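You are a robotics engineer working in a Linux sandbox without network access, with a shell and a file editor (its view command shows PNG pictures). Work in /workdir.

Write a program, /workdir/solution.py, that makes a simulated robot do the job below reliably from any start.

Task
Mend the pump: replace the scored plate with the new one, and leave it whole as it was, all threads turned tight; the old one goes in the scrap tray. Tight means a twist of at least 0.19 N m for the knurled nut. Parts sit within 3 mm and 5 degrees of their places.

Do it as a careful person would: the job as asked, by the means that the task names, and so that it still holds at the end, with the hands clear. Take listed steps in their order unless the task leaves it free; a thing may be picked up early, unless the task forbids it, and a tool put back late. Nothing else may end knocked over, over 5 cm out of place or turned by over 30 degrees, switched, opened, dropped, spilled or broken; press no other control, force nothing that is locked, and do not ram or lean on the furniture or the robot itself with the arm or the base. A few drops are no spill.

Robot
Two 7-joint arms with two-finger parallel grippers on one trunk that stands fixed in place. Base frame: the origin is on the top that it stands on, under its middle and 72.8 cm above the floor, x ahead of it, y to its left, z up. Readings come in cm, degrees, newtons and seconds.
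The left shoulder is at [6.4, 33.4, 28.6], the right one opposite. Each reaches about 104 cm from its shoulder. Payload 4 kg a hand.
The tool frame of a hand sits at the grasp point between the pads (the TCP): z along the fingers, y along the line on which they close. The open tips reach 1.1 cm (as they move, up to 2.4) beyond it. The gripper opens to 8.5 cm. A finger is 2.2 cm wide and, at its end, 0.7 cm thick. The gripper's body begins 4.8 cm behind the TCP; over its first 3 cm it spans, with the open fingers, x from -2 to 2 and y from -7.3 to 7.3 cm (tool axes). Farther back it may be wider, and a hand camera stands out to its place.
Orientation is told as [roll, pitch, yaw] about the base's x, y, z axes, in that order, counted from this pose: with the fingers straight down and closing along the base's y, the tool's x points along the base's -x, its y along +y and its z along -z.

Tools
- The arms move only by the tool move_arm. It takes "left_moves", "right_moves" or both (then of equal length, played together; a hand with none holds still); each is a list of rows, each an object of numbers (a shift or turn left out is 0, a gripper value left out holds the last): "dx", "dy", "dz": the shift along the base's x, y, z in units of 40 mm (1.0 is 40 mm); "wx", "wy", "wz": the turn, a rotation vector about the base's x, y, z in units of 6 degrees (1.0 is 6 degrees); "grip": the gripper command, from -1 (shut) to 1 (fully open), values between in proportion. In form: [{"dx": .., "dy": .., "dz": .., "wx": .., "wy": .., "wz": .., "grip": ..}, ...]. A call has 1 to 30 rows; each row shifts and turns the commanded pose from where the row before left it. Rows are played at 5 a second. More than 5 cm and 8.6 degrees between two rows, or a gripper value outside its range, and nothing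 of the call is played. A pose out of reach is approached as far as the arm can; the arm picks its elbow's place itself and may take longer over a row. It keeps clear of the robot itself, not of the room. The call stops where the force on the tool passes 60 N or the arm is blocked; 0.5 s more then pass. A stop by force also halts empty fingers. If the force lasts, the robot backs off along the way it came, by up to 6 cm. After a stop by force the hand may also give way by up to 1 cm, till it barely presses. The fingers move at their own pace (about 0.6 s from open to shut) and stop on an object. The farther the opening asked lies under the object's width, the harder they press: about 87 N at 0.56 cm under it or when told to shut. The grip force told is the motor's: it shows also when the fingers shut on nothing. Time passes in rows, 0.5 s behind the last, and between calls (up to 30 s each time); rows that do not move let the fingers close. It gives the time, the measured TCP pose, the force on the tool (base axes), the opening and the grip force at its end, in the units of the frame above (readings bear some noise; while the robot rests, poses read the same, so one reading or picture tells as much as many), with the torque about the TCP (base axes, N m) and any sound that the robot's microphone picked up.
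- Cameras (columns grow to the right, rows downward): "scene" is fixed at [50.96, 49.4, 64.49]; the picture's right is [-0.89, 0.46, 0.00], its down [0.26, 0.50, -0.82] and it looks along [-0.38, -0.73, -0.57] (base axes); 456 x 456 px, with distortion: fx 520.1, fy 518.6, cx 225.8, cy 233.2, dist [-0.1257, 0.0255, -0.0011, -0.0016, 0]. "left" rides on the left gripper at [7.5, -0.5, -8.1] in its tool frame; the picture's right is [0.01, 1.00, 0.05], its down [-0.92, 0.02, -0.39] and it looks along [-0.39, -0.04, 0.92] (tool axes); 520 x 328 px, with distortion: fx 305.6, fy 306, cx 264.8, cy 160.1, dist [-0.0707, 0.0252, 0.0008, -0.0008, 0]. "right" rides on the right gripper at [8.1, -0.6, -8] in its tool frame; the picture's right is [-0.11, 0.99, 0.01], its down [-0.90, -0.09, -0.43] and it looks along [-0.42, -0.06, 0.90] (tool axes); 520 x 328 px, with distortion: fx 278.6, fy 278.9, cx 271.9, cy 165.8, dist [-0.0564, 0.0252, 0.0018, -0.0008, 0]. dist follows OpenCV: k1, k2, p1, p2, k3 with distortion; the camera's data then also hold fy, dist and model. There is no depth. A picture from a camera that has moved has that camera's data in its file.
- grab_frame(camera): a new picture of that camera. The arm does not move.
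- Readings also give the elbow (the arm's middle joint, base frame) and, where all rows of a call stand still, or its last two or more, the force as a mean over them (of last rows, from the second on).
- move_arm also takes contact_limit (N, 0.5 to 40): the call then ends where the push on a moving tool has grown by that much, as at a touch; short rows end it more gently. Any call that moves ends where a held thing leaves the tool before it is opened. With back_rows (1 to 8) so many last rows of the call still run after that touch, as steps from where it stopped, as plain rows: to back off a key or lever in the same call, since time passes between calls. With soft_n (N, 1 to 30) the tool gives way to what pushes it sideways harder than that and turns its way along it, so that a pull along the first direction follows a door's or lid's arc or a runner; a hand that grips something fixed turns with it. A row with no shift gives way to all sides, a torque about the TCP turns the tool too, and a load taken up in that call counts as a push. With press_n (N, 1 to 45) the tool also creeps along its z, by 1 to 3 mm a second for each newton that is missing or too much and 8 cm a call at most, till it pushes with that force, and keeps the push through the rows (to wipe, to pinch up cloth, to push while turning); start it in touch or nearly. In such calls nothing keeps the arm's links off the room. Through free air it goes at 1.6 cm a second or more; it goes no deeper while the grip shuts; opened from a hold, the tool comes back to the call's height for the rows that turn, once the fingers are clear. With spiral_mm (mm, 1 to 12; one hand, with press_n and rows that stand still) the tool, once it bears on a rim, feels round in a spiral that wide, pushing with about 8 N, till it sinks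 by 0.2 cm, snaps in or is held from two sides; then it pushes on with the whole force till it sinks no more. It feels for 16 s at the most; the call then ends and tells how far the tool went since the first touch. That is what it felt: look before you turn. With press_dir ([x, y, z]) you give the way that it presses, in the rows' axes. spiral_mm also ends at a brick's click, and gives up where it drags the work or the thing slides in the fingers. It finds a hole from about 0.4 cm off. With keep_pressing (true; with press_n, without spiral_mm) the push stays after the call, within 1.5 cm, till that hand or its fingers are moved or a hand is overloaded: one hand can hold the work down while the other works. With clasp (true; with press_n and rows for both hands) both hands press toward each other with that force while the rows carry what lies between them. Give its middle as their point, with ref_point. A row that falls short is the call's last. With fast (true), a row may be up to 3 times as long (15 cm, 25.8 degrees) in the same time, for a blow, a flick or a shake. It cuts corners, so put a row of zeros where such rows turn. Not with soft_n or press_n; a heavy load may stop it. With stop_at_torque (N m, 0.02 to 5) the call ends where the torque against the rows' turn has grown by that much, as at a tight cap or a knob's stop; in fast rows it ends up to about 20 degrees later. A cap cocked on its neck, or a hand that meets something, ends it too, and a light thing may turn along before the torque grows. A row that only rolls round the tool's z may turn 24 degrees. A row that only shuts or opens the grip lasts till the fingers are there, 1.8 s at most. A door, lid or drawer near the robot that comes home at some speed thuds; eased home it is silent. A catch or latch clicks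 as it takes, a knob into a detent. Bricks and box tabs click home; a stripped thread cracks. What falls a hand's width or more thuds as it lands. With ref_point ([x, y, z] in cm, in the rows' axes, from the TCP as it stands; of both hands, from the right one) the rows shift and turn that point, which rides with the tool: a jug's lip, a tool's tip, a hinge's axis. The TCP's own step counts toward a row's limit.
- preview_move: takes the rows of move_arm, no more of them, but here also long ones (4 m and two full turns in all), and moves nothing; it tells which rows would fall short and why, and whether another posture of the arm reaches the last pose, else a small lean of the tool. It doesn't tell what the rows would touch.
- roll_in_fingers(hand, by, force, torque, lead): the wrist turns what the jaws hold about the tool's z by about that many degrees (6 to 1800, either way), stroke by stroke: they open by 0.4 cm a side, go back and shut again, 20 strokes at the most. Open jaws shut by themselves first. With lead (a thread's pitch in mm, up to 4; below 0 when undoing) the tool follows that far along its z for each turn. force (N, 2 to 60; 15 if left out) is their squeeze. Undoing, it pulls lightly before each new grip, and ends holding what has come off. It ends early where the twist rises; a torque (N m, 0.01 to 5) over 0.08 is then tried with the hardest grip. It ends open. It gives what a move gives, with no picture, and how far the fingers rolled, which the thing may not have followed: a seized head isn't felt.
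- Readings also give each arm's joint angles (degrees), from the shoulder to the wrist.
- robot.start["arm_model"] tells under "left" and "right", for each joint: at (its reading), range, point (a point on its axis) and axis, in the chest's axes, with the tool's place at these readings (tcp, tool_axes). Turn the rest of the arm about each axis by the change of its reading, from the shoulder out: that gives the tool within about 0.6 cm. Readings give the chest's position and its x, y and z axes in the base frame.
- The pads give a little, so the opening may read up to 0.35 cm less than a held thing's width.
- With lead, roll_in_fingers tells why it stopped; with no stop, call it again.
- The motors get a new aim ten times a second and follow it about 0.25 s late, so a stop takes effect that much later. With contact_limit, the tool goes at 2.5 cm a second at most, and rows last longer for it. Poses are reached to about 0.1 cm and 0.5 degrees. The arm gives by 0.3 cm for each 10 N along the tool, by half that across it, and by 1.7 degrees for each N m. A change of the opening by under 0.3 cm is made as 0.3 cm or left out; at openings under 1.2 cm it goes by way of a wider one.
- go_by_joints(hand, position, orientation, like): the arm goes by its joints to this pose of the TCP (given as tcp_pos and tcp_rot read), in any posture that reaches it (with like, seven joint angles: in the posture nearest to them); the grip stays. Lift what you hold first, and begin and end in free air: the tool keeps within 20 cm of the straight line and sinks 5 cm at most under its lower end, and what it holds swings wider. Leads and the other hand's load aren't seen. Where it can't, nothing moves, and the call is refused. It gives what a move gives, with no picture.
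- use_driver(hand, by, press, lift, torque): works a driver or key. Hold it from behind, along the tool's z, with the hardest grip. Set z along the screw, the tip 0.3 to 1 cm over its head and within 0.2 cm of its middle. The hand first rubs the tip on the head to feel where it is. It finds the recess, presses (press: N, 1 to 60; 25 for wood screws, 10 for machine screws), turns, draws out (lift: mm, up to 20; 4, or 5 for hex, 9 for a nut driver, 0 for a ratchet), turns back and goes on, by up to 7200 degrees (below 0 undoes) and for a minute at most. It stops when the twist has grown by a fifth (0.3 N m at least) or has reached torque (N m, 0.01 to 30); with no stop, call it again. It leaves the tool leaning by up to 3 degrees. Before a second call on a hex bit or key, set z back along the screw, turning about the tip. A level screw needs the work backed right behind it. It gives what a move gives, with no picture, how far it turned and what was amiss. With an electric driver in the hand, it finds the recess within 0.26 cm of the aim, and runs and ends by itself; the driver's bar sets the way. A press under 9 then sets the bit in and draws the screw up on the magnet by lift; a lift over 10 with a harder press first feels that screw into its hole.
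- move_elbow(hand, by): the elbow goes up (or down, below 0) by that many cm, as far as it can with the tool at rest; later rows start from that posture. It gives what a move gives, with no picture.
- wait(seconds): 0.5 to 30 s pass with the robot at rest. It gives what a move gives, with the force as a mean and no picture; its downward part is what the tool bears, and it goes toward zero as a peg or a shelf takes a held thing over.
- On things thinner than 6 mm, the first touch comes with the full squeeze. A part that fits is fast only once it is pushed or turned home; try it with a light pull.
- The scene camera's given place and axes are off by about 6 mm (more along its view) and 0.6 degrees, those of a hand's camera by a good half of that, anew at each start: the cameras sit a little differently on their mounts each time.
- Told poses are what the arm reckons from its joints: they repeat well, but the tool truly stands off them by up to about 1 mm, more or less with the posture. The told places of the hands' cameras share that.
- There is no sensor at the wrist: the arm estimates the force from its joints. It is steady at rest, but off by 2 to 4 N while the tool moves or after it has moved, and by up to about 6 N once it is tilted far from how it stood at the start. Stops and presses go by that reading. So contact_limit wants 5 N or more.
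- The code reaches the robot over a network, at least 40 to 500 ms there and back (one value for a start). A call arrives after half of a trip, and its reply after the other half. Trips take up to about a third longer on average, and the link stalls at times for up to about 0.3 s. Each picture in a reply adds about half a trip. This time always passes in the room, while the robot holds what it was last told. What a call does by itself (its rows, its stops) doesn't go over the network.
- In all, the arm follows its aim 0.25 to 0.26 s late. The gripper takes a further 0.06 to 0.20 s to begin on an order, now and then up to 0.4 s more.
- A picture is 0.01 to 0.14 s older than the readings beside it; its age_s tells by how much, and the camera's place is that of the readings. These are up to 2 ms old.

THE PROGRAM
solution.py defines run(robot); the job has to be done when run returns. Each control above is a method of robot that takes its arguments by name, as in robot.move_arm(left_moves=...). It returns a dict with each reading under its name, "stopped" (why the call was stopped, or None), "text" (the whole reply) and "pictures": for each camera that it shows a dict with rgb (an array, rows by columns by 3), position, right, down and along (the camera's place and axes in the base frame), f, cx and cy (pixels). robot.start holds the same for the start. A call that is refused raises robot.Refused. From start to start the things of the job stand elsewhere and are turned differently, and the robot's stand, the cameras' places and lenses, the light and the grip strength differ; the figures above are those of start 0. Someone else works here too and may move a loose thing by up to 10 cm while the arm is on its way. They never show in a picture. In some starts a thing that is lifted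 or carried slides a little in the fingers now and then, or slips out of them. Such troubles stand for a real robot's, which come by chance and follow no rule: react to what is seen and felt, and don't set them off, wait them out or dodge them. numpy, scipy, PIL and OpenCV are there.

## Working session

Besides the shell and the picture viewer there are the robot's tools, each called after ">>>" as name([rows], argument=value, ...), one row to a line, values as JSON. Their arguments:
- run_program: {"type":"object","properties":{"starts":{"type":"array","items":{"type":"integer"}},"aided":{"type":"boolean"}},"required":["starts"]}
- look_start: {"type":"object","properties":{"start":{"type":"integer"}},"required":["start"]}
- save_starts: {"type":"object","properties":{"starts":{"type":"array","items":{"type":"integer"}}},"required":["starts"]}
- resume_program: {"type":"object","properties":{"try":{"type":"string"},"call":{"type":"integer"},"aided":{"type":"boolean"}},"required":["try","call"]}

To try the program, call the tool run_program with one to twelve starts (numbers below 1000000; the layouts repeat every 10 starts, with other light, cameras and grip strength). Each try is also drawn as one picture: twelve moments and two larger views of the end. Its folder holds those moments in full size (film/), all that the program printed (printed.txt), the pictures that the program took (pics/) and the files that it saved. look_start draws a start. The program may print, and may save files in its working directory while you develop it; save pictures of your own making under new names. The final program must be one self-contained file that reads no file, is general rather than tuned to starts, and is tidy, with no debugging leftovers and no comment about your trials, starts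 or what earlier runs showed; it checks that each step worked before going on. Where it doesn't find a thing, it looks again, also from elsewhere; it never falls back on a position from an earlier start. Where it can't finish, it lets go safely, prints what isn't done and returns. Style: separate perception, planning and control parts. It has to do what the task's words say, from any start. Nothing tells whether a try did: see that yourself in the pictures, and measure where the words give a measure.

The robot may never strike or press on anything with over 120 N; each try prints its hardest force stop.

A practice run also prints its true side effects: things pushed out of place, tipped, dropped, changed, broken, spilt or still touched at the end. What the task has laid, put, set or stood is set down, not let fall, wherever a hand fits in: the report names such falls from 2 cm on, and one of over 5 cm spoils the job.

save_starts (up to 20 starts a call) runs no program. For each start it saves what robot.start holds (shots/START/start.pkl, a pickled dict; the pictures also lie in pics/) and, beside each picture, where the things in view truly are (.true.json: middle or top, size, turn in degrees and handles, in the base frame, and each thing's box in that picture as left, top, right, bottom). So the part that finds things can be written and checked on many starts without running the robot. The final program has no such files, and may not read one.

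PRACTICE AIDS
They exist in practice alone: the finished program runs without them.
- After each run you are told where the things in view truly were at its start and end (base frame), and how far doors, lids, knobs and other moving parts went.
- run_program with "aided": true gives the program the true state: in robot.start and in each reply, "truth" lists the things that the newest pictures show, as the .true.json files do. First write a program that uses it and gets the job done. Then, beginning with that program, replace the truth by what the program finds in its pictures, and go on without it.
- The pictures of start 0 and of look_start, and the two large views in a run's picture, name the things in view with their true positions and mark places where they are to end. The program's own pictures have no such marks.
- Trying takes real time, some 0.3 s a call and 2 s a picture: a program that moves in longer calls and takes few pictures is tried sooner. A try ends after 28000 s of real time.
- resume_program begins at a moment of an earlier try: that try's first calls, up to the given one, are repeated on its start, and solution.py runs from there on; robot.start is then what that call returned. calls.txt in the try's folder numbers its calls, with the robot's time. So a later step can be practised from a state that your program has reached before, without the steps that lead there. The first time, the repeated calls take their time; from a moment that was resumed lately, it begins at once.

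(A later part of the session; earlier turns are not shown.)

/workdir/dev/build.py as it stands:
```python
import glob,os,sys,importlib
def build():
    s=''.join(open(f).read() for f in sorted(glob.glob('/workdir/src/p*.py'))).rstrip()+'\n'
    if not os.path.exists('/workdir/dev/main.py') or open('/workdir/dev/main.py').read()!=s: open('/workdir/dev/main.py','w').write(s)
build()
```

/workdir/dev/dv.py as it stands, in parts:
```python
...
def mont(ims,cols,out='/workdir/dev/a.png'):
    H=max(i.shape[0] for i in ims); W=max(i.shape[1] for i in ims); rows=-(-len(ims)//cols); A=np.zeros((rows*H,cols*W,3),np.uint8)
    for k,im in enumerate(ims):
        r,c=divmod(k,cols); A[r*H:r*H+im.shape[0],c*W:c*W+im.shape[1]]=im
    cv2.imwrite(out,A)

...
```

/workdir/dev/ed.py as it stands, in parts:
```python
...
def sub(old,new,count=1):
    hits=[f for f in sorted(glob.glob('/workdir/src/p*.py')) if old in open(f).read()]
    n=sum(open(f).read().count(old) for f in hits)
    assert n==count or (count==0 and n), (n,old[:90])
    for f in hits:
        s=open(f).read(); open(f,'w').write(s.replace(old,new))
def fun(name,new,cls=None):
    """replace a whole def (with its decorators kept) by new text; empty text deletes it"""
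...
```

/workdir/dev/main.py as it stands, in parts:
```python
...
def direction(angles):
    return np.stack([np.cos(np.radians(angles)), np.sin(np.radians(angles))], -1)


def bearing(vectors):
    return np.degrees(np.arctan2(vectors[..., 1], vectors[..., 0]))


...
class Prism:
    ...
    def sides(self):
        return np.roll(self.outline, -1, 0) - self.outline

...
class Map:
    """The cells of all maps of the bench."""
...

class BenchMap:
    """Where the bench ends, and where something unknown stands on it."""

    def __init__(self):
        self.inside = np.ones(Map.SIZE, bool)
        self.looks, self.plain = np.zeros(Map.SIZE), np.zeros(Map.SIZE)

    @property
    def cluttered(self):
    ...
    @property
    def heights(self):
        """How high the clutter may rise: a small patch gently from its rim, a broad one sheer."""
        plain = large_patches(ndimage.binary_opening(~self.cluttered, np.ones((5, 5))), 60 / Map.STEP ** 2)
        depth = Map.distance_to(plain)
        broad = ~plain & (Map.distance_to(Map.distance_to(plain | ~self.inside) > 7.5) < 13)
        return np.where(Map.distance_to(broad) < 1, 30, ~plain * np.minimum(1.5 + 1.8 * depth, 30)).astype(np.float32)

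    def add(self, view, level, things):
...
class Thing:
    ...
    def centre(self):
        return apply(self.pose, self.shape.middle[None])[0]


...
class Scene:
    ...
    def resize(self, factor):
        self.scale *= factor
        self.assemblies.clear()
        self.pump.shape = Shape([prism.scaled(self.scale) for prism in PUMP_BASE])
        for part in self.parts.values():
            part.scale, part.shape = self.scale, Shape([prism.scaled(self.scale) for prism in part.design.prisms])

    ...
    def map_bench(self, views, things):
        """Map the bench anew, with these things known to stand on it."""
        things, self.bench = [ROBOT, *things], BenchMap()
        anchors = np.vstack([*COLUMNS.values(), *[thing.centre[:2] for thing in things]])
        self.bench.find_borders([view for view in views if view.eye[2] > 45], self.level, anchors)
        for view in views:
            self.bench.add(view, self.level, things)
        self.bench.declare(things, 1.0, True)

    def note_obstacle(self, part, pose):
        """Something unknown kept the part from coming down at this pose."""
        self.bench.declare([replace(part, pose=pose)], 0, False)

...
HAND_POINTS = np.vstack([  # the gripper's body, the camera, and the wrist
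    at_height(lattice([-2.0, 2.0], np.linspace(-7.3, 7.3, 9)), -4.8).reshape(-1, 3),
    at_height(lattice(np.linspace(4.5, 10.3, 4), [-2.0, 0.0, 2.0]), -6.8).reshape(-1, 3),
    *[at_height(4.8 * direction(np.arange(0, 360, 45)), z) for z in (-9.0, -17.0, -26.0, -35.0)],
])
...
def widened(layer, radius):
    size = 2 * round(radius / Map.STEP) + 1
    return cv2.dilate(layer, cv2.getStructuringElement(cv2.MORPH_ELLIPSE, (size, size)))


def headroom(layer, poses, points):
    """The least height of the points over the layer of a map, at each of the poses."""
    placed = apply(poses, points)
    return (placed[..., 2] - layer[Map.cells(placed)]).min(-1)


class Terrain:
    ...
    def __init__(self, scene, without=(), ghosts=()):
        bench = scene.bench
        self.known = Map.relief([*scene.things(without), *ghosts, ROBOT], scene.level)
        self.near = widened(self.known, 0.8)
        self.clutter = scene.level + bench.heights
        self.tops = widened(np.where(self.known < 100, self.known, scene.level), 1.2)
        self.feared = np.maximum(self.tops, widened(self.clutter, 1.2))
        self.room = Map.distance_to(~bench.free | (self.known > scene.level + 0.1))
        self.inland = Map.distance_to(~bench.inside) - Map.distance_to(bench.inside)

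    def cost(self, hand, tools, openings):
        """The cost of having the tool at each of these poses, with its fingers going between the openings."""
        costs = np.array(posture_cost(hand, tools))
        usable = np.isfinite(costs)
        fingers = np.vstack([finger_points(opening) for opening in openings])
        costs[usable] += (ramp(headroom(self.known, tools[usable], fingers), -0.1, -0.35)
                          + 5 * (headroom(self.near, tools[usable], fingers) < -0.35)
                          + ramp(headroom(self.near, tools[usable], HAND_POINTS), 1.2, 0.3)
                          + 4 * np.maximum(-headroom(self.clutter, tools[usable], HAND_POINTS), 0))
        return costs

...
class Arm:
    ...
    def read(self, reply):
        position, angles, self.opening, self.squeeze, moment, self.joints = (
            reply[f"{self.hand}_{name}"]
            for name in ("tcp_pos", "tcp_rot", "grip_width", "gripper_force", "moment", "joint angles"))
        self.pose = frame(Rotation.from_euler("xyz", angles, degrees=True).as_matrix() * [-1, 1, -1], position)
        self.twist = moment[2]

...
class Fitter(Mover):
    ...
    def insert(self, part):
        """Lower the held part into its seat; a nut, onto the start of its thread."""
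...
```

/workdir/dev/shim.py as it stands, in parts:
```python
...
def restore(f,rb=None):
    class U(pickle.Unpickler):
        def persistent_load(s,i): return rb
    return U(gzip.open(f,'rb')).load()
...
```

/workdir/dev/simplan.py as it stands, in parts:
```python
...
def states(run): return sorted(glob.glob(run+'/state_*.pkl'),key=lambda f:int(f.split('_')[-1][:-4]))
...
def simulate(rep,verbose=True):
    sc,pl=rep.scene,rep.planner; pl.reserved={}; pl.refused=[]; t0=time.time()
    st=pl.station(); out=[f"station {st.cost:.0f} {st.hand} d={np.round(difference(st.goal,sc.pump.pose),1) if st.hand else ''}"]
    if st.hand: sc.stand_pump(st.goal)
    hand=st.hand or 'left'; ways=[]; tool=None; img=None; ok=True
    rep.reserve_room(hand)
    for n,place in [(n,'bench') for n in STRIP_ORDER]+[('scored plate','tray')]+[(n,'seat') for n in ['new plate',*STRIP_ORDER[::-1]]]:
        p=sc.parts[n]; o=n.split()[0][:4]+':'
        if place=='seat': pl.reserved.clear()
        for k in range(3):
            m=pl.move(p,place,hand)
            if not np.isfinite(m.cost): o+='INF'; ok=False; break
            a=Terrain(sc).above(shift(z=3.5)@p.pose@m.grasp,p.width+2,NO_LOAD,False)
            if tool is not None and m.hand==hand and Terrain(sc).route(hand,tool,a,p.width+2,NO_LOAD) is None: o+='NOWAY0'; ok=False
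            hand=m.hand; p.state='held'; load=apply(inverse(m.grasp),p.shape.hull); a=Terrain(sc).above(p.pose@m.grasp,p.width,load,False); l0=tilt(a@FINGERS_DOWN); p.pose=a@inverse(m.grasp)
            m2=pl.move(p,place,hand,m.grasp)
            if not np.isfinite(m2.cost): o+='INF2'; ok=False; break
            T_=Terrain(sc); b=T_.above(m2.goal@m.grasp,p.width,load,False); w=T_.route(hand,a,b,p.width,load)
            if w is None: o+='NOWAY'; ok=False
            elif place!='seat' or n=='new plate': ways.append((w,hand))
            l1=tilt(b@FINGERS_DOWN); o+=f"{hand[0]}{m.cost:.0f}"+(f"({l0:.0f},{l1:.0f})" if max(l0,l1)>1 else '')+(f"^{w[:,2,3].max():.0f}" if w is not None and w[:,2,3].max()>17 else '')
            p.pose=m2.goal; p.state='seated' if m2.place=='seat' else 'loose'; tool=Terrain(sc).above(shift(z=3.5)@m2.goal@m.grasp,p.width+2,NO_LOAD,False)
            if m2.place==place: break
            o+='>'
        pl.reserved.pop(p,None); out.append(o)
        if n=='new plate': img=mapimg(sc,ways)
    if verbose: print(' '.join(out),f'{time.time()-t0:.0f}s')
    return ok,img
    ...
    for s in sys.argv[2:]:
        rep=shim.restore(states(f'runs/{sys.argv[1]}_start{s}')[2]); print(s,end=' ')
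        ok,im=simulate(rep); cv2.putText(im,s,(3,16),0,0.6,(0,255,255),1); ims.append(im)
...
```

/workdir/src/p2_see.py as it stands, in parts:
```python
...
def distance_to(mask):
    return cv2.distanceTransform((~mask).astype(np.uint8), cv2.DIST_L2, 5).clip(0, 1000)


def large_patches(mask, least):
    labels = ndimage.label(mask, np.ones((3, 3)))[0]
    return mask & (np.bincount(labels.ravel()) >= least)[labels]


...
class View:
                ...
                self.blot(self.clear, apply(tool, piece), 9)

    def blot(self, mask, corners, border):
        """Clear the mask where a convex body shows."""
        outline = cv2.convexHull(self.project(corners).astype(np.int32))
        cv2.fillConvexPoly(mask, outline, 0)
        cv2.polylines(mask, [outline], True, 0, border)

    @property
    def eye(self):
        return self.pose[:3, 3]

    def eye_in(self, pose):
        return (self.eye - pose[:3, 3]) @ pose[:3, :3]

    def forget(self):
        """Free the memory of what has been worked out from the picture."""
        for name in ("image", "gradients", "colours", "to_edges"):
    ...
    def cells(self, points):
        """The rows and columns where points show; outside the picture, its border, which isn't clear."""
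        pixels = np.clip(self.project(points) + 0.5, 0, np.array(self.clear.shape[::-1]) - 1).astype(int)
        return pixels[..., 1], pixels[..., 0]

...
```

```bash
cd /workdir && sed -n 150,285p src/p1_shapes.py; cat dev/shim.py; cat dev/ed.py; cat dev/leaf.py | head -40
```

```text
        picked = picked[~self.hides(points[picked], eye)]
        return np.stack([points, points + 0.02 * along], 1)[picked]

    @cached_property
    def patches(self):
        """Points on the faces that have the shape's main colour."""
        ring = at_height(direction(np.arange(0, 360, 90)) * self.spacing, 0.0)
        points = []
        for prism in self.solids:
            if prism.colour == self.colour:
                level = (prism.low + prism.high) / 2
                spots = at_height(disc_of_points(self.radius, self.radius / 4), level)
                spots = spots[prism.contains(spots, 0) & self.contains(spots[:, None] + ring).all(1), :2]
                points += [at_height(spots, prism.low), at_height(spots, prism.high)]
                if prism.radius:
                    points.append(at_height(prism.outline, level))
        return np.vstack(points)

    def patches_from(self, eye):
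        return self.patches[~self.hides(self.patches, eye)]

    def sketch_from(self, eye):
        """A few edges and patches as seen from about this direction."""
        key = tuple(np.round(6 * unit(eye - self.middle)))
        if key not in self.sketches:
            self.sketches[key] = self.edges_from(eye, 110 + 8 * len(self.prisms)), self.patches_from(eye)
        return self.sketches[key]

    @cached_property
    def hull(self):
        """A sparse set of points all round the shape, for clearance checks."""
        points = np.vstack([self.corners, self.edges[0]])
        return points[np.unique(np.round(points / 1.5), axis=0, return_index=True)[1]]


# The pump's design, at its nominal size. Its x axis runs from the drive gear to the idler.
STUD_X, AXLE_X = 5.67, 1.42
STUD_TOP, SHAFT_TOP, CASE_TOP, COVER_TOP = 8.58, 9.5, 5.55, 7.27
THREAD_PITCH, THREAD_LENGTH = 0.125, 0.87

PUMP_BASE = [
    block(17.97, 9.46, 0.12, 0.9, "green", bevel=0.29),
    block(14.05, 4.41, 0.9, 3.365, "grey", bevel=0.21),
    *[cylinder(0.92, 0.9, 1.04, "black", x, y) for x, y in SQUARE * [7.74, 3.59]],
    *[cylinder(0.75, 3.365, top, "grey", side * x, bevel=0.11)
      for x, top in ((STUD_X, STUD_TOP), (AXLE_X, 5.32)) for side in (-1, 1)],
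]
GEAR = [
    cylinder(2.17, 0, 1.42, "black"),
    cylinder(1.51, 1.42, 3.085, "grey", bevel=0.13),
    *spokes(10, [(1.03, 0.166), (1.43, 0.204), (1.665, 0.03)], 0, 1.42, "black"),
]
SHAFT = [cylinder(1.11, 3.085, 5.44, "grey", bevel=0.13)]
NUT = [cylinder(2.61, 0.54, 1.48, "brass", bevel=0.09), cylinder(1.4, 0, 0.54, "brass"), cylinder(0.88, 0, 1.48)]
COUPLING = [
    cylinder(2.44, 0.04, 2.42, "grey", bevel=0.09),
    cylinder(1.22, 0.04, 2.42),
    *spokes(3, [(0.715, 0.26), (1.12, 0.26)], 2.42, 3.04, "grey"),
]


@dataclass
class Design:
    """What a part is like, where it sits in the pump, and where the fingers take it."""
    prisms: list
    seat: np.ndarray  # its pose in the pump
    entry: float  # the level in the pump where it meets what it slides onto
    period: float  # the turn after which it looks the same
    width: float  # between the fingers
    grip_level: float = 0.08  # how far down the fingers go
    grip_top: float = 0.0  # where the cylinder ends that they hold
    pinch: float = 0.3  # how far behind the fingertips its axis crosses the pads
    tipped: tuple = ()  # the tilts that it can rest at on its side


def plate_design(wide, thick, bore, colour, level, entry):
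    holes = [cylinder(diameter, 0, thick, x=side * x)
             for diameter, x in ((0.77, STUD_X), (bore, AXLE_X)) for side in (-1, 1)]
    return Design([block(14.0, wide, 0, thick, colour), *holes], shift(z=level), entry, 180, wide)


DESIGNS = {  # from the bottom of the stack to its top
    "scored plate": plate_design(4.65, 0.61, 0.77, "brown", 3.39, STUD_TOP),
    "new plate": plate_design(4.65, 0.61, 0.77, "brass", 3.39, STUD_TOP),
    "gear case": plate_design(4.94, 1.48, 3.42, "grey", 4.05, STUD_TOP),
    "drive gear": Design(GEAR + SHAFT, shift(-AXLE_X, 0, 4.06), CASE_TOP, 36, 1.51, 1.65, 3.0, 0.7, (90, 105)),
    "idler gear": Design(GEAR, shift(AXLE_X, 0, 4.06) @ turn(z=18), CASE_TOP, 36, 1.51, 1.65, 3.0, 0.7, (90, 118)),
    "seal plate": plate_design(5.22, 0.51, 1.55, "orange", 5.57, SHAFT_TOP),
    "cover": plate_design(5.5, 1.095, 1.55, "green", 6.14, SHAFT_TOP),
    "first nut": Design(NUT, shift(STUD_X, 0, COVER_TOP), STUD_TOP, 15, 2.61, 0.5, 1.48, 0.5, (90, 50)),
    "second nut": Design(NUT, shift(-STUD_X, 0, COVER_TOP), STUD_TOP, 15, 2.61, 0.5, 1.48, 0.5, (90, 50)),
    "coupling": Design(COUPLING, shift(-AXLE_X, 0, COVER_TOP), SHAFT_TOP, 120, 2.44, 0.5, 2.42, 0.8, (90,)),
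}


TRAY_HEIGHT, TRAY_WALL = 3.4, 0.3


def tray_shape(long, wide):
    """An open box. Its walls are prisms of their own, so that a map of heights shows its inside."""
    walls = [block(span, TRAY_WALL, 0, TRAY_HEIGHT, "red").placed(turn(z=90 * k) @ shift(y=(other - TRAY_WALL) / 2))
             for k, (span, other) in enumerate([(long, wide), (wide, long)] * 2)]
    return Shape([block(long, wide, 0, TRAY_WALL, "red"), *walls])


# The robot. Its arms stand on two columns, and a pole between them leans back.
COLUMNS = {"left": np.array([6.0, 33.0]), "right": np.array([6.0, -33.0])}
SHOULDER_LEVEL, UPPER_ARM, FOREARM, WRIST_TO_TCP = 28.6, 42.08, 31.43, 30.95
FULLY_OPEN = 8.5
NO_LOAD = np.zeros((0, 3))
TRUNK = [
    *[cylinder(diameter, 0, height, "grey", *column)
      for column in COLUMNS.values() for diameter, height in ((10.4, 150), (14.6, 2))],
    cylinder(11.4, 0, 5, "black"),
    block(20, 5.6, 0, 10, "black").placed(shift(-2.5)),
    *[cylinder(5.6, 0, 150, "black", x) for x in range(-15, 1, 3)],
]


def fingertip(opening):
    """How far the fingertips reach beyond the TCP at this opening."""
    return 1.1 + 0.922 * (np.sqrt(5.71 ** 2 - (opening / 2 - 0.49) ** 2) - 4.3)


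def finger_pieces(opening):
    """The fingers and their links as convex bodies in the tool's frame, each with eight corners."""
    inner, tip = opening / 2, fingertip(opening)
    sections = [np.array([(x, y, z) for x in (-half, half) for y in span]) for half, span, z in (
        (1.1, (inner, inner + 0.7), tip),
        (1.1, (inner, inner + 1.1), tip - 1.9),
        (1.1, (inner, inner + 2.0), tip - 3.8),
        (1.5, (inner, inner + 3.1), tip - 5.0),
        (2.0, (0.0, 6.4 + 0.1 * opening), -5.5))]
    return [np.vstack(pair) * [1, side, 1] for pair in zip(sections, sections[1:]) for side in (1, -1)]


"""dev harness: wraps the program with logging"""
import sys, os, time, json, pickle, traceback, importlib.util, functools
import numpy as np, cv2
np.set_printoptions(precision=2,suppress=True,linewidth=200)
NAMES={'cover':'pump cover','coupling':'shaft coupling','first nut':'knurled nut','second nut':'knurled nut','pump':'pump base'}
def load():
    src=open('/workdir/dev/main.py').read(); open('prog.py','w').write(src)
    spec=importlib.util.spec_from_file_location('main','prog.py'); M=importlib.util.module_from_spec(spec); sys.modules['main']=M; spec.loader.exec_module(M); return M
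class Stop(BaseException): pass
class R:
    """logging robot"""
    def __init__(s,robot): s.r=robot; s.start=robot.start; s.Refused=robot.Refused; s.t=robot.start.get('time',0); s.n=0; s.truth=[]; s.f=None; s.t0=time.time()
    def __getattr__(s,name):
        if name.startswith('__'): raise AttributeError(name)
        def call(**kw):
            s.n+=1
            try: r=getattr(s.r,name)(**kw)
            except s.Refused as e: print('      REFUSED',name,str(kw)[:200],e); raise
            s.t=r.get('time',s.t)
            if name=='grab_frame':
                s.f=sorted((a for a in os.listdir('pics') if a.endswith('png')),key=lambda a:int(a.split('_')[0]))[-1]; s.truth=r.get('truth') or []
                if s.truth: json.dump(s.truth,open('pics/'+s.f[:-4]+'.true.json','w'))
            elif name=='preview_move':
                if 'fall short' in r['text']: print('      PREVIEW',r['text'][:400])
            else:
                h=kw.get('hand') or ('left' if 'left_moves' in kw else 'right' if 'right_moves' in kw else getattr(s,'_h','left')); h=h if isinstance(h,str) else 'left'; s._h=h
                rows=kw.get(h+'_moves',[]); o={k:v for k,v in kw.items() if not k.endswith('moves') and k not in('hand','position','orientation','like')}
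                x=[k for k in r if 'reach' in k]
                print(f"      #{s.n} {s.t:.1f} {h[0]} {name if not rows else len(rows)} {o or ''}",np.array(r[h+'_tcp_pos']),np.array(r[h+'_tcp_rot']),'F',np.array(r[h+'_ft_force']).round(),'Mz',r[h+'_moment'][2],'w',r[h+'_grip_width'],r[h+'_gripper_force'],'q',np.round(r[h+'_joint angles']).astype(int),('STOP '+r['stopped'][:60]) if r['stopped'] else '',('HEARD '+str(r['heard'])) if r.get('heard') else '',x or '')
            r.pop('truth',None)
            return r
        return call
def P(M,p): return f"({p[0,3]:.2f},{p[1,3]:.2f},{p[2,3]:.2f} h{M.heading(p):.1f} t{M.tilt(p):.1f})" if p is not None else 'None'
def instrument(M,rb,dump=True):
    def err(th):
        ts=[t for t in rb.truth if t['name']==NAMES.get(th.name,th.name) and 'centre' in t]
        if not ts or th.pose is None: return ''
        t=min(ts,key=lambda t:np.linalg.norm(t['centre']-th.centre)); per=getattr(getattr(th,'design',None),'period',360)
        return f"ERR {th.centre-t['centre']} yaw {(M.heading(th.pose)-t['yaw']+per/2)%per-per/2:.1f} truetilt {t.get('tilt')}"
    def wrap(cls,name,after=None,before=None):
        f=getattr(cls,name)
        @functools.wraps(f)
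        def g(*a,**k):
            if before: before(*a,**k)
            t=time.process_time(); r=f(*a,**k)
            if after: after(r,time.process_time()-t,*a,**k)
            return r
        setattr(cls,name,g)
    sup=[]
    wrap(M,'fit',after=lambda r,t,*a,**k:sup.append(r.support))
    def S():
        o=f"{sup[0]:.2f}/{max(sup):.2f}/{sup[-1]:.2f}x{len(sup)}" if sup else '-'; sup.clear(); return o
    def nm(a): return a.name if hasattr(a,'name') else f"Move({a.cost:.0f},{a.hand},{a.place},{P(M,a.goal)})" if isinstance(a,M.Move) else P(M,a) if getattr(a,'shape',0)==(4,4) else '' if isinstance(a,M.View) else getattr(a,'__name__',None) or str(np.round(a,2) if isinstance(a,(float,np.ndarray)) else a)
    def keep(sc,v,th):
        with open('seen.pkl','ab') as f: pickle.dump((rb.f,th.name,th.pose,sc.scale,[(t.name,t.pose,getattr(t,'state','')) for t in sc.things()+sc.parts_that_are('held')]),f)
    for n in ('spot','spot_held'):
        wrap(M.Scene,n,before=lambda *a,**k:sup.clear(),after=lambda r,t,sc,part,v,*a,n=n,**k:(print('   ',rb.f,n,part.name,r,S(),part.state,P(M,part.pose),f"rise {sc.rise_of(part):.2f}" if part.state=='seated' else '',err(part),f"{t:.1f}s"),keep(sc,v,part)))
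    for n in ('spot_pump','shows_pump','pump_stands_flat'):
        wrap(M.Scene,n,before=lambda *a,**k:sup.clear(),after=lambda r,t,sc,v,n=n:(print('   ',rb.f,n,r,S(),P(M,sc.pump.pose),err(sc.pump),f"{t:.1f}s"),keep(sc,v,sc.pump)))
    wrap(M.Scene,'match_pump',after=lambda r,t,sc,*a:print('   ',rb.f,'match_pump',f"{r.support:.2f}",P(M,r.pose),f"{t:.1f}s"))
    wrap(M.Scene,'spot_tray',after=lambda r,t,sc,*a:print('   ',rb.f,'tray',r,P(M,sc.tray.pose),r and sc.tray.shape.corners.max(0)*2,[x for x in rb.truth if 'tray' in x['name']]))
    wrap(M.Scene,'sightings',after=lambda r,t,*a:print('    sightings',[P(M,p) for p in r],f"{t:.1f}s"))
    wrap(M,'calibrate',after=lambda r,t,*a:print('    calib',r[0][:3,3],M.rotation_between(np.eye(4),r[0]),P(M,r[1]),r[2]))
    for n in ('move','station','slide'):
        if n!='slide': wrap(M.Planner,n,after=lambda r,t,pl,*a,n=n,**k:print('    plan',n,*[nm(x) for x in a[:2]],nm(r),f"{t:.1f}s"))
    def look(r,t,arm):
        pickle.dump((arm.white,arm.correction,arm.pose,arm.opening),open('pics/'+rb.f[:-4]+'.pk','wb'))
    wrap(M.Arm,'look',after=look)
    for cls,ns in ((M.Mover,'calibrate find find_pump find_tray look_at'),(M.Fitter,'pick put insert close_on slide_pump unscrew screw_down tighten comes_off')):
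        for n in ns.split():
            if hasattr(cls,n): wrap(cls,n,before=lambda s,*a,n=n,**k:print(' ',n,*[nm(x) for x in a]))
    def step(s,f,*a):
        if dump: save(s,rb,f'state_{rb.n}.pkl')
        print(f"STEP #{rb.n} t={rb.t:.0f} real={time.time()-rb.t0:.0f},{__import__('resource').getrusage(0).ru_maxrss>>10}MB",nm(f),*[nm(x) for x in a])
        if rb.until and rb.until in ' '.join([nm(f),*[nm(x) for x in a]]): raise Stop()
    wrap(M.Fitter,'attempt',before=step)
    def mis(s,msg):
        Exception.__init__(s,msg); print(f'MISHAP #{rb.n}',msg); rb.mishaps+=1
        if rb.mishaps>rb.most: raise Stop()
    M.Mishap.__init__=mis
    M.View.__getstate__=lambda v:{k:x for k,x in v.__dict__.items() if k in('picture','white','told_pose','pose','clear')}
    M.Shape.__reduce__=lambda s:(M.Shape,(s.prisms,))
    M.Design.__reduce__=lambda d:(design,([k for k,v in M.DESIGNS.items() if v is d][0],))
def design(k): return sys.modules['main'].DESIGNS[k]
import gzip
class Pk(pickle.Pickler):
    def persistent_id(s,o): return 'robot' if isinstance(o,R) else None
def save(rep,rb,f):
    ov=rep.overviews
    if rep.station is not None: rep.overviews=[]
    with gzip.open(f,'wb',1) as o: Pk(o).dump(rep)
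    rep.overviews=ov
def restore(f,rb=None):
    class U(pickle.Unpickler):
        def persistent_load(s,i): return rb
    return U(gzip.open(f,'rb')).load()
def run(robot,until=None,most=12,resume=None,first=None):
    out=sys.stdout; sys.stdout=open('log.txt','w',buffering=1)
    M=load(); rb=R(robot); rb.until=until; rb.mishaps=0; rb.most=most; instrument(M,rb)
    try:
        if resume:
            rep=restore(resume,rb); rb.n=int(resume.split('_')[-1][:-4]); M.Repair.__init__=lambda s,r:s.__dict__.update(rep.__dict__)
            steps=M.Repair.steps
            M.Repair.steps=lambda s:(lambda L:L[[first in w[0] for w in L].index(True):])(steps(s))
        M.run(rb)
    except Stop: print('STOPPED BY HARNESS')
    except Exception: traceback.print_exc(file=sys.stdout)
    print(f'END t={rb.t:.0f} real={time.time()-rb.t0:.0f}'); sys.stdout=out
import glob
def sub(old,new,count=1):
    hits=[f for f in sorted(glob.glob('/workdir/src/p*.py')) if old in open(f).read()]
    n=sum(open(f).read().count(old) for f in hits)
    assert n==count or (count==0 and n), (n,old[:90])
    for f in hits:
        s=open(f).read(); open(f,'w').write(s.replace(old,new))
def fun(name,new,cls=None):
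    """replace a whole def (with its decorators kept) by new text; empty text deletes it"""
    import ast
    for f in sorted(glob.glob('/workdir/src/p*.py')):
        s=open(f).read(); t=ast.parse(s)
        for top in t.body:
            nodes=[top] if cls is None else top.body if isinstance(top,ast.ClassDef) and top.name==cls else []
            for n in nodes:
                if isinstance(n,(ast.FunctionDef,ast.ClassDef)) and n.name==name:
                    L=s.split('\n'); a,b=n.lineno-1,n.end_lineno
                    if not new:
                        a-=len(n.decorator_list)
                        while L[a-1]=='': a-=1
                    L[a:b]=new.strip('\n').split('\n') if new else []; open(f,'w').write('\n'.join(L)); return
    raise KeyError(name)
import sys; sys.path.insert(0,'/workdir/dev')
from simplan import *
ims=[]
for s in (2,13,6,9,4,7):
    run=f'runs/018_start{s}'; ts=[t for f in sorted(glob.glob(run+'/pics/*.true.json')) for t in json.load(open(f)) or [] if t['name']=='pump leaflet']
    rep=shim.restore(states(run)[10 if s==2 else 3]); sc=rep.scene
    w=[]
    if ts: t=ts[0]; print(s,t['centre'],t['size'],t['yaw'],ts[-1]['centre'],ts[-1]['yaw']); w=[(shift(*apply(tpose(t),at_height(np.vstack([SQUARE,SQUARE[:1]])*np.array(t['size'][:2])/2,0.)).T),'r')]
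    if s==2:
        a=shift(41.9,8.9,8.5)@turn(z=37.6)@FINGERS_DOWN; b=shift(19.4,-26.8,9)@turn(z=-52.5)@FINGERS_DOWN; r=Terrain(sc).route('left',a,b,3.9,NO_LOAD); w.append((r,'left')); print(r[::6,:3,3].round().T)
    ims.append(mapimg(sc,w,str(s)))
mont(ims,3)
```

```bash
cd /workdir && cat > solution.py <<'E'
import sys; sys.path.insert(0,'/workdir/dev'); import shim
def run(robot): shim.run(robot,most=14)
E
python dev/build.py; python dev/simplan.py 016 2 13 9 7
```

```text
2 station 31 left d=[5.4 0. ] coup:l14 firs:l15^26 seco:NOWAY0l14 cove:l23 seal:l25^33 idle:l12^26 driv:l11 gear:l19^24 scor:l2 new:l76(33,40) gear:l0^24 driv:l0 idle:l0^26 seal:l0^33 cove:l4 seco:l0 firs:NOWAY0l0^26 coup:l0 11s
13 station 41 right d=[9.1 0. ] coup:r30^26 firs:r25^34 seco:NOWAYr26 cove:NOWAY0r42(20,20)^27 seal:r39(10,10)^34 idle:r21^32 driv:r20 gear:r20^33 scor:l56(20,20)^26 new:r44(5,5)^30 gear:r0^33 driv:r1 idle:r0^32 seal:r15(10,10)^34 cove:r29(20,20)^27 seco:NOWAY0NOWAYr13 firs:r2^34 coup:r0^26 12s
9 station 0 right d=[0. 0.] coup:r17 firs:r14 seco:r12 cove:r39(15,15) seal:r29^33 idle:r12 driv:r14 gear:r19 scor:r0 new:l33(8,0) gear:l0^24 driv:l0 idle:l0 seal:r27^33 cove:r26(15,15) seco:r0 firs:r0 coup:r0 10s
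7 station 26 left d=[2.1 0. ] coup:l24 firs:l20 seco:l18 cove:l53(10,10)^23 seal:l19 idle:l22 driv:l21 gear:l17 scor:l30(20,20) new:l7(24,0) gear:l0 driv:l0 idle:l3 seal:l0 cove:l19(10,10)^23 seco:l0 firs:l0 coup:l0 7s
```

```bash
cd /workdir && python - <<'E'
import sys; sys.path.insert(0,'/workdir/dev')
from simplan import *
ims=[]
for s in ('2','13','9','7'):
    rep=shim.restore(states(f'runs/016_start{s}')[2])
    ok,im=simulate(rep,False); im=cv2.resize(im,None,fx=1.7,fy=1.7,interpolation=cv2.INTER_NEAREST); cv2.putText(im,s,(3,26),0,0.9,(0,255,255),2); ims.append(im)
mont(ims,2)
E
```

```text
(no output)
```

View /workdir/dev/a.png

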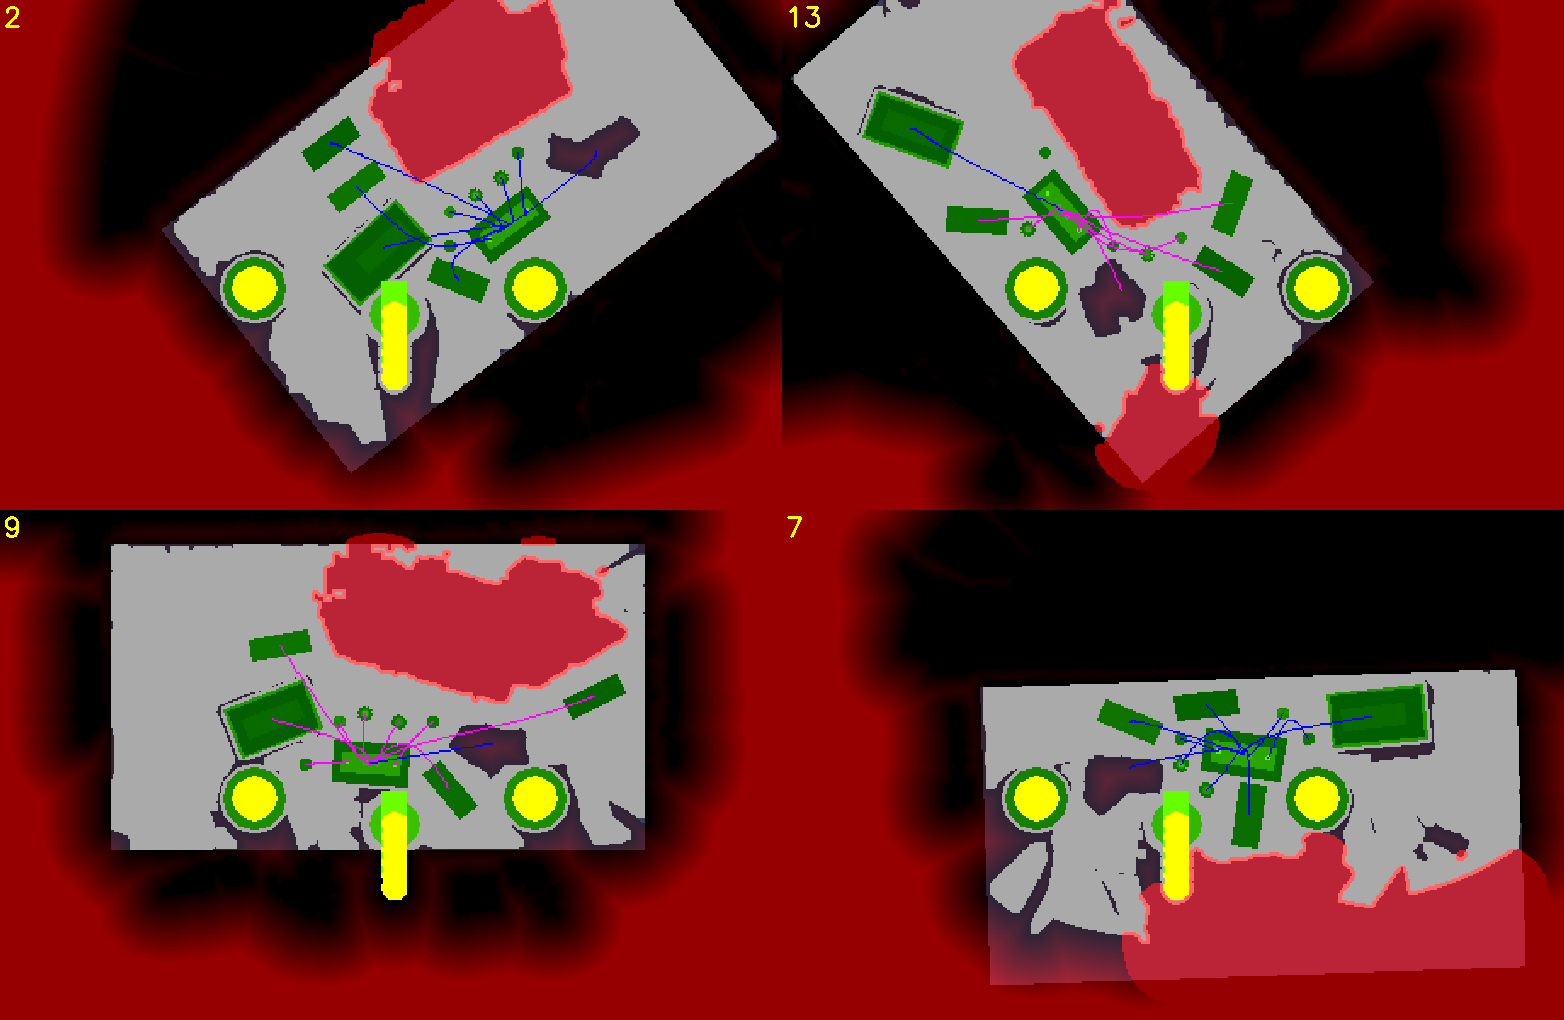

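```bash
cd /workdir && python - <<'E'
import sys; sys.path.insert(0,'dev')
from ed import *
sub('''    @property
    def heights(self):''','''    def heights(self):''')
fun('heights','''
    def heights(self, front):
        """How high the clutter may rise: a small patch gently from all its rim.

        A broad one is taken for the leaflet's stand, which leans back from the front and has sheer sides.
        """
        plain = large_patches(ndimage.binary_opening(~self.cluttered, np.ones((5, 5))), 60 / Map.STEP ** 2)
        depth = Map.distance_to(plain)
        labels, count = ndimage.label(~plain & (Map.distance_to(Map.distance_to(plain | ~self.inside) > 7.5) < 13))
        for patch in labels == np.arange(1, count + 1)[:, None, None]:
            places = Map.PLACES[patch]
            across = np.linalg.eigh(np.cov(places.T))[1][:, 0]
            forward = bearing(across * (across @ (front - places.mean(0))))
            for step, way in itertools.product(range(1, 17), direction(forward + np.array([-15, 15]))):
                depth[patch] = np.maximum(depth[patch], (step + 1) * patch[Map.cells(places + step * way)])
        return (~plain * np.minimum(1.5 + 1.8 * depth, 30)).astype(np.float32)
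''','BenchMap')
sub('''        self.clutter = scene.level + bench.heights
''','''        self.clutter = scene.level + widened(scene.clutter, 1.6)
''')
sub('''np.maximum(self.tops, widened(self.clutter, 1.2))''','''np.maximum(self.tops, self.clutter)''')
sub('''+ 4 * np.maximum(-headroom(self.clutter, tools[usable], HAND_POINTS), 0))''','''+ 4 * np.maximum(1.5 - headroom(self.clutter, tools[usable], HAND_POINTS), 0))''')
sub('''        self.bench.declare(things, 1.0, True)
''','''        self.declare(things, 1.0, True)

    def declare(self, things, margin, plain):
        self.bench.declare(things, margin, plain)
        self.clutter = self.bench.heights(np.zeros(2) if self.pump.pose is None else self.pump.centre[:2])
''')
sub('''        self.bench.declare([replace(part, pose=pose)], 0, False)''','''        self.declare([replace(part, pose=pose)], 0, False)''')
s=open('dev/simplan.py').read()
s=s.replace("    sc,pl=rep.scene,rep.planner; pl.reserved={}","    sc,pl=rep.scene,rep.planner; sc.clutter=sc.bench.heights(sc.pump.centre[:2]); pl.reserved={}")
open('dev/simplan.py','w').write(s)
E
python dev/build.py; python - <<'E'
import sys; sys.path.insert(0,'/workdir/dev')
from simplan import *
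ims=[]
for s in ('2','13','9','6'):
    rep=shim.restore(states(f'runs/018_start{s}')[2])
    ok,im=simulate(rep); im=cv2.resize(im,None,fx=1.5,fy=1.5,interpolation=cv2.INTER_NEAREST); cv2.putText(im,s,(3,26),0,0.9,(0,255,255),2); ims.append(im)
mont(ims,2)
E
```

```text
/workdir/dev/main.py:759: RuntimeWarning: Degrees of freedom <= 0 for slice
  across = np.linalg.eigh(np.cov(places.T))[1][:, 0]
numpy/lib/_function_base_impl.py:2914: RuntimeWarning: divide by zero encountered in divide
  c *= np.true_divide(1, fact)
numpy/lib/_function_base_impl.py:2914: RuntimeWarning: invalid value encountered in multiply
  c *= np.true_divide(1, fact)
/workdir/dev/main.py:712: RuntimeWarning: invalid value encountered in cast
  return tuple(np.clip((points[..., k] - Map.PLACES[0, 0, k]) / Map.STEP + 0.5, 0, Map.SIZE[k] - 1).astype(int)
Traceback (most recent call last):
  File "<stdin>", line 6, in <module>
  File "/workdir/dev/simplan.py", line 11, in simulate
    sc,pl=rep.scene,rep.planner; sc.clutter=sc.bench.heights(sc.pump.centre[:2]); pl.reserved={}; pl.refused=[]; t0=time.time()
                                            ~~~~~~~~~~~~~~~~^^^^^^^^^^^^^^^^^^^^
  File "/workdir/dev/main.py", line 762, in heights
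    depth[patch] = np.maximum(depth[patch], (step + 1) * patch[Map.cells(places + step * way)])
                                                         ~~~~~^^^^^^^^^^^^^^^^^^^^^^^^^^^^^^^^
IndexError: index -9223372036854775808 is out of bounds for axis 0 with size 375
```

View /workdir/dev/a.png

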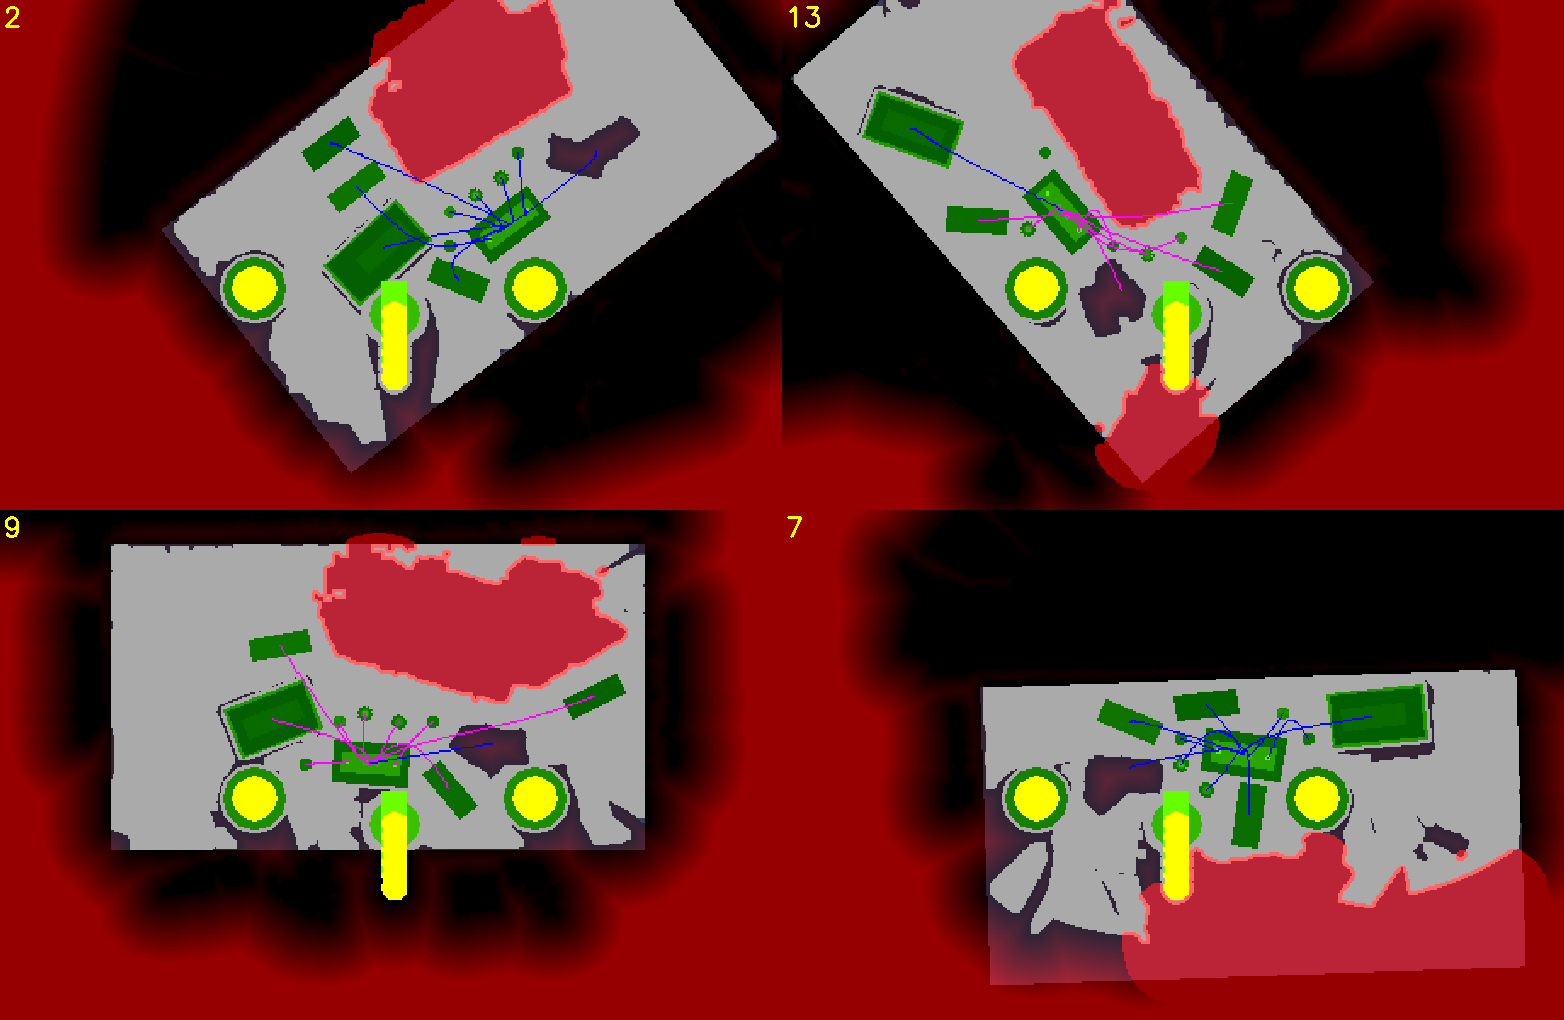

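```bash
cd /workdir && python - <<'E'
import sys; sys.path.insert(0,'dev')
from ed import *
sub('''        labels, count = ndimage.label(~plain & (Map.distance_to(Map.distance_to(plain | ~self.inside) > 7.5) < 13))
''','''        broad = ~plain & (Map.distance_to(Map.distance_to(plain | ~self.inside) > 7.5) < 13)
        labels, count = ndimage.label(large_patches(broad, 60 / Map.STEP ** 2), np.ones((3, 3)))
''')
E
grep -n "def large_patches" -A6 src/p2_see.py
cat > dev/sp4.py <<'E'
import sys; sys.path.insert(0,'/workdir/dev')
from simplan import *
ims=[]
for s in sys.argv[2:]:
    rep=shim.restore(states(f'runs/{sys.argv[1]}_start{s}')[2]); print(s,end=' ')
    ok,im=simulate(rep); im=cv2.resize(im[:260,40:440],None,fx=1.5,fy=1.5,interpolation=cv2.INTER_NEAREST); cv2.putText(im,s,(3,26),0,0.9,(0,255,255),2); ims.append(im)
mont(ims,2)
E
python dev/sp4.py 018 2 13 9 6
```

```text
23:def large_patches(mask, least):
24-    labels = ndimage.label(mask, np.ones((3, 3)))[0]
25-    return mask & (np.bincount(labels.ravel()) >= least)[labels]
26-
27-
28-def slant_class(angles):
29-    return np.round(angles * SLANTS / 180).astype(int) % SLANTS
2 station 31 left d=[5.4 0. ] coup:l14 firs:l15 seco:l14 cove:l22 seal:l24 idle:l12 driv:l11 gear:l18 scor:l2 new:l85(33,40) gear:l0 driv:l0 idle:l0 seal:l0 cove:l4 seco:l0 firs:l0 coup:l0 9s
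13 station 39 right d=[9. 0.] coup:r33 firs:r21 seco:r26 cove:r40(20,20) seal:r25^33 idle:r19 driv:r21 gear:r20^23 scor:l65(25,25) new:r62(5,5) gear:r1^23 driv:r1 idle:r0 seal:r0^33 cove:r29(20,20) seco:r1 firs:r0 coup:r0 9s
9 station 0 right d=[0. 0.] coup:r19 firs:r14 seco:r11 cove:r34 seal:r29^26 idle:r12 driv:r14 gear:r18 scor:r0 new:l39(13,0) gear:l0 driv:l0 idle:l0 seal:r27^26 cove:r6 seco:r0 firs:r0 coup:r0 7s
6 station 29 left d=[4.2 0. ] coup:l19 firs:l17 seco:l16 cove:l23 seal:l21 idle:l13 driv:l12 gear:l15 scor:l3 new:r178(34,25)>l31(5,5) gear:l0 driv:l0 idle:l0 seal:l0 cove:l0 seco:l0 firs:l0 coup:l0 7s
```

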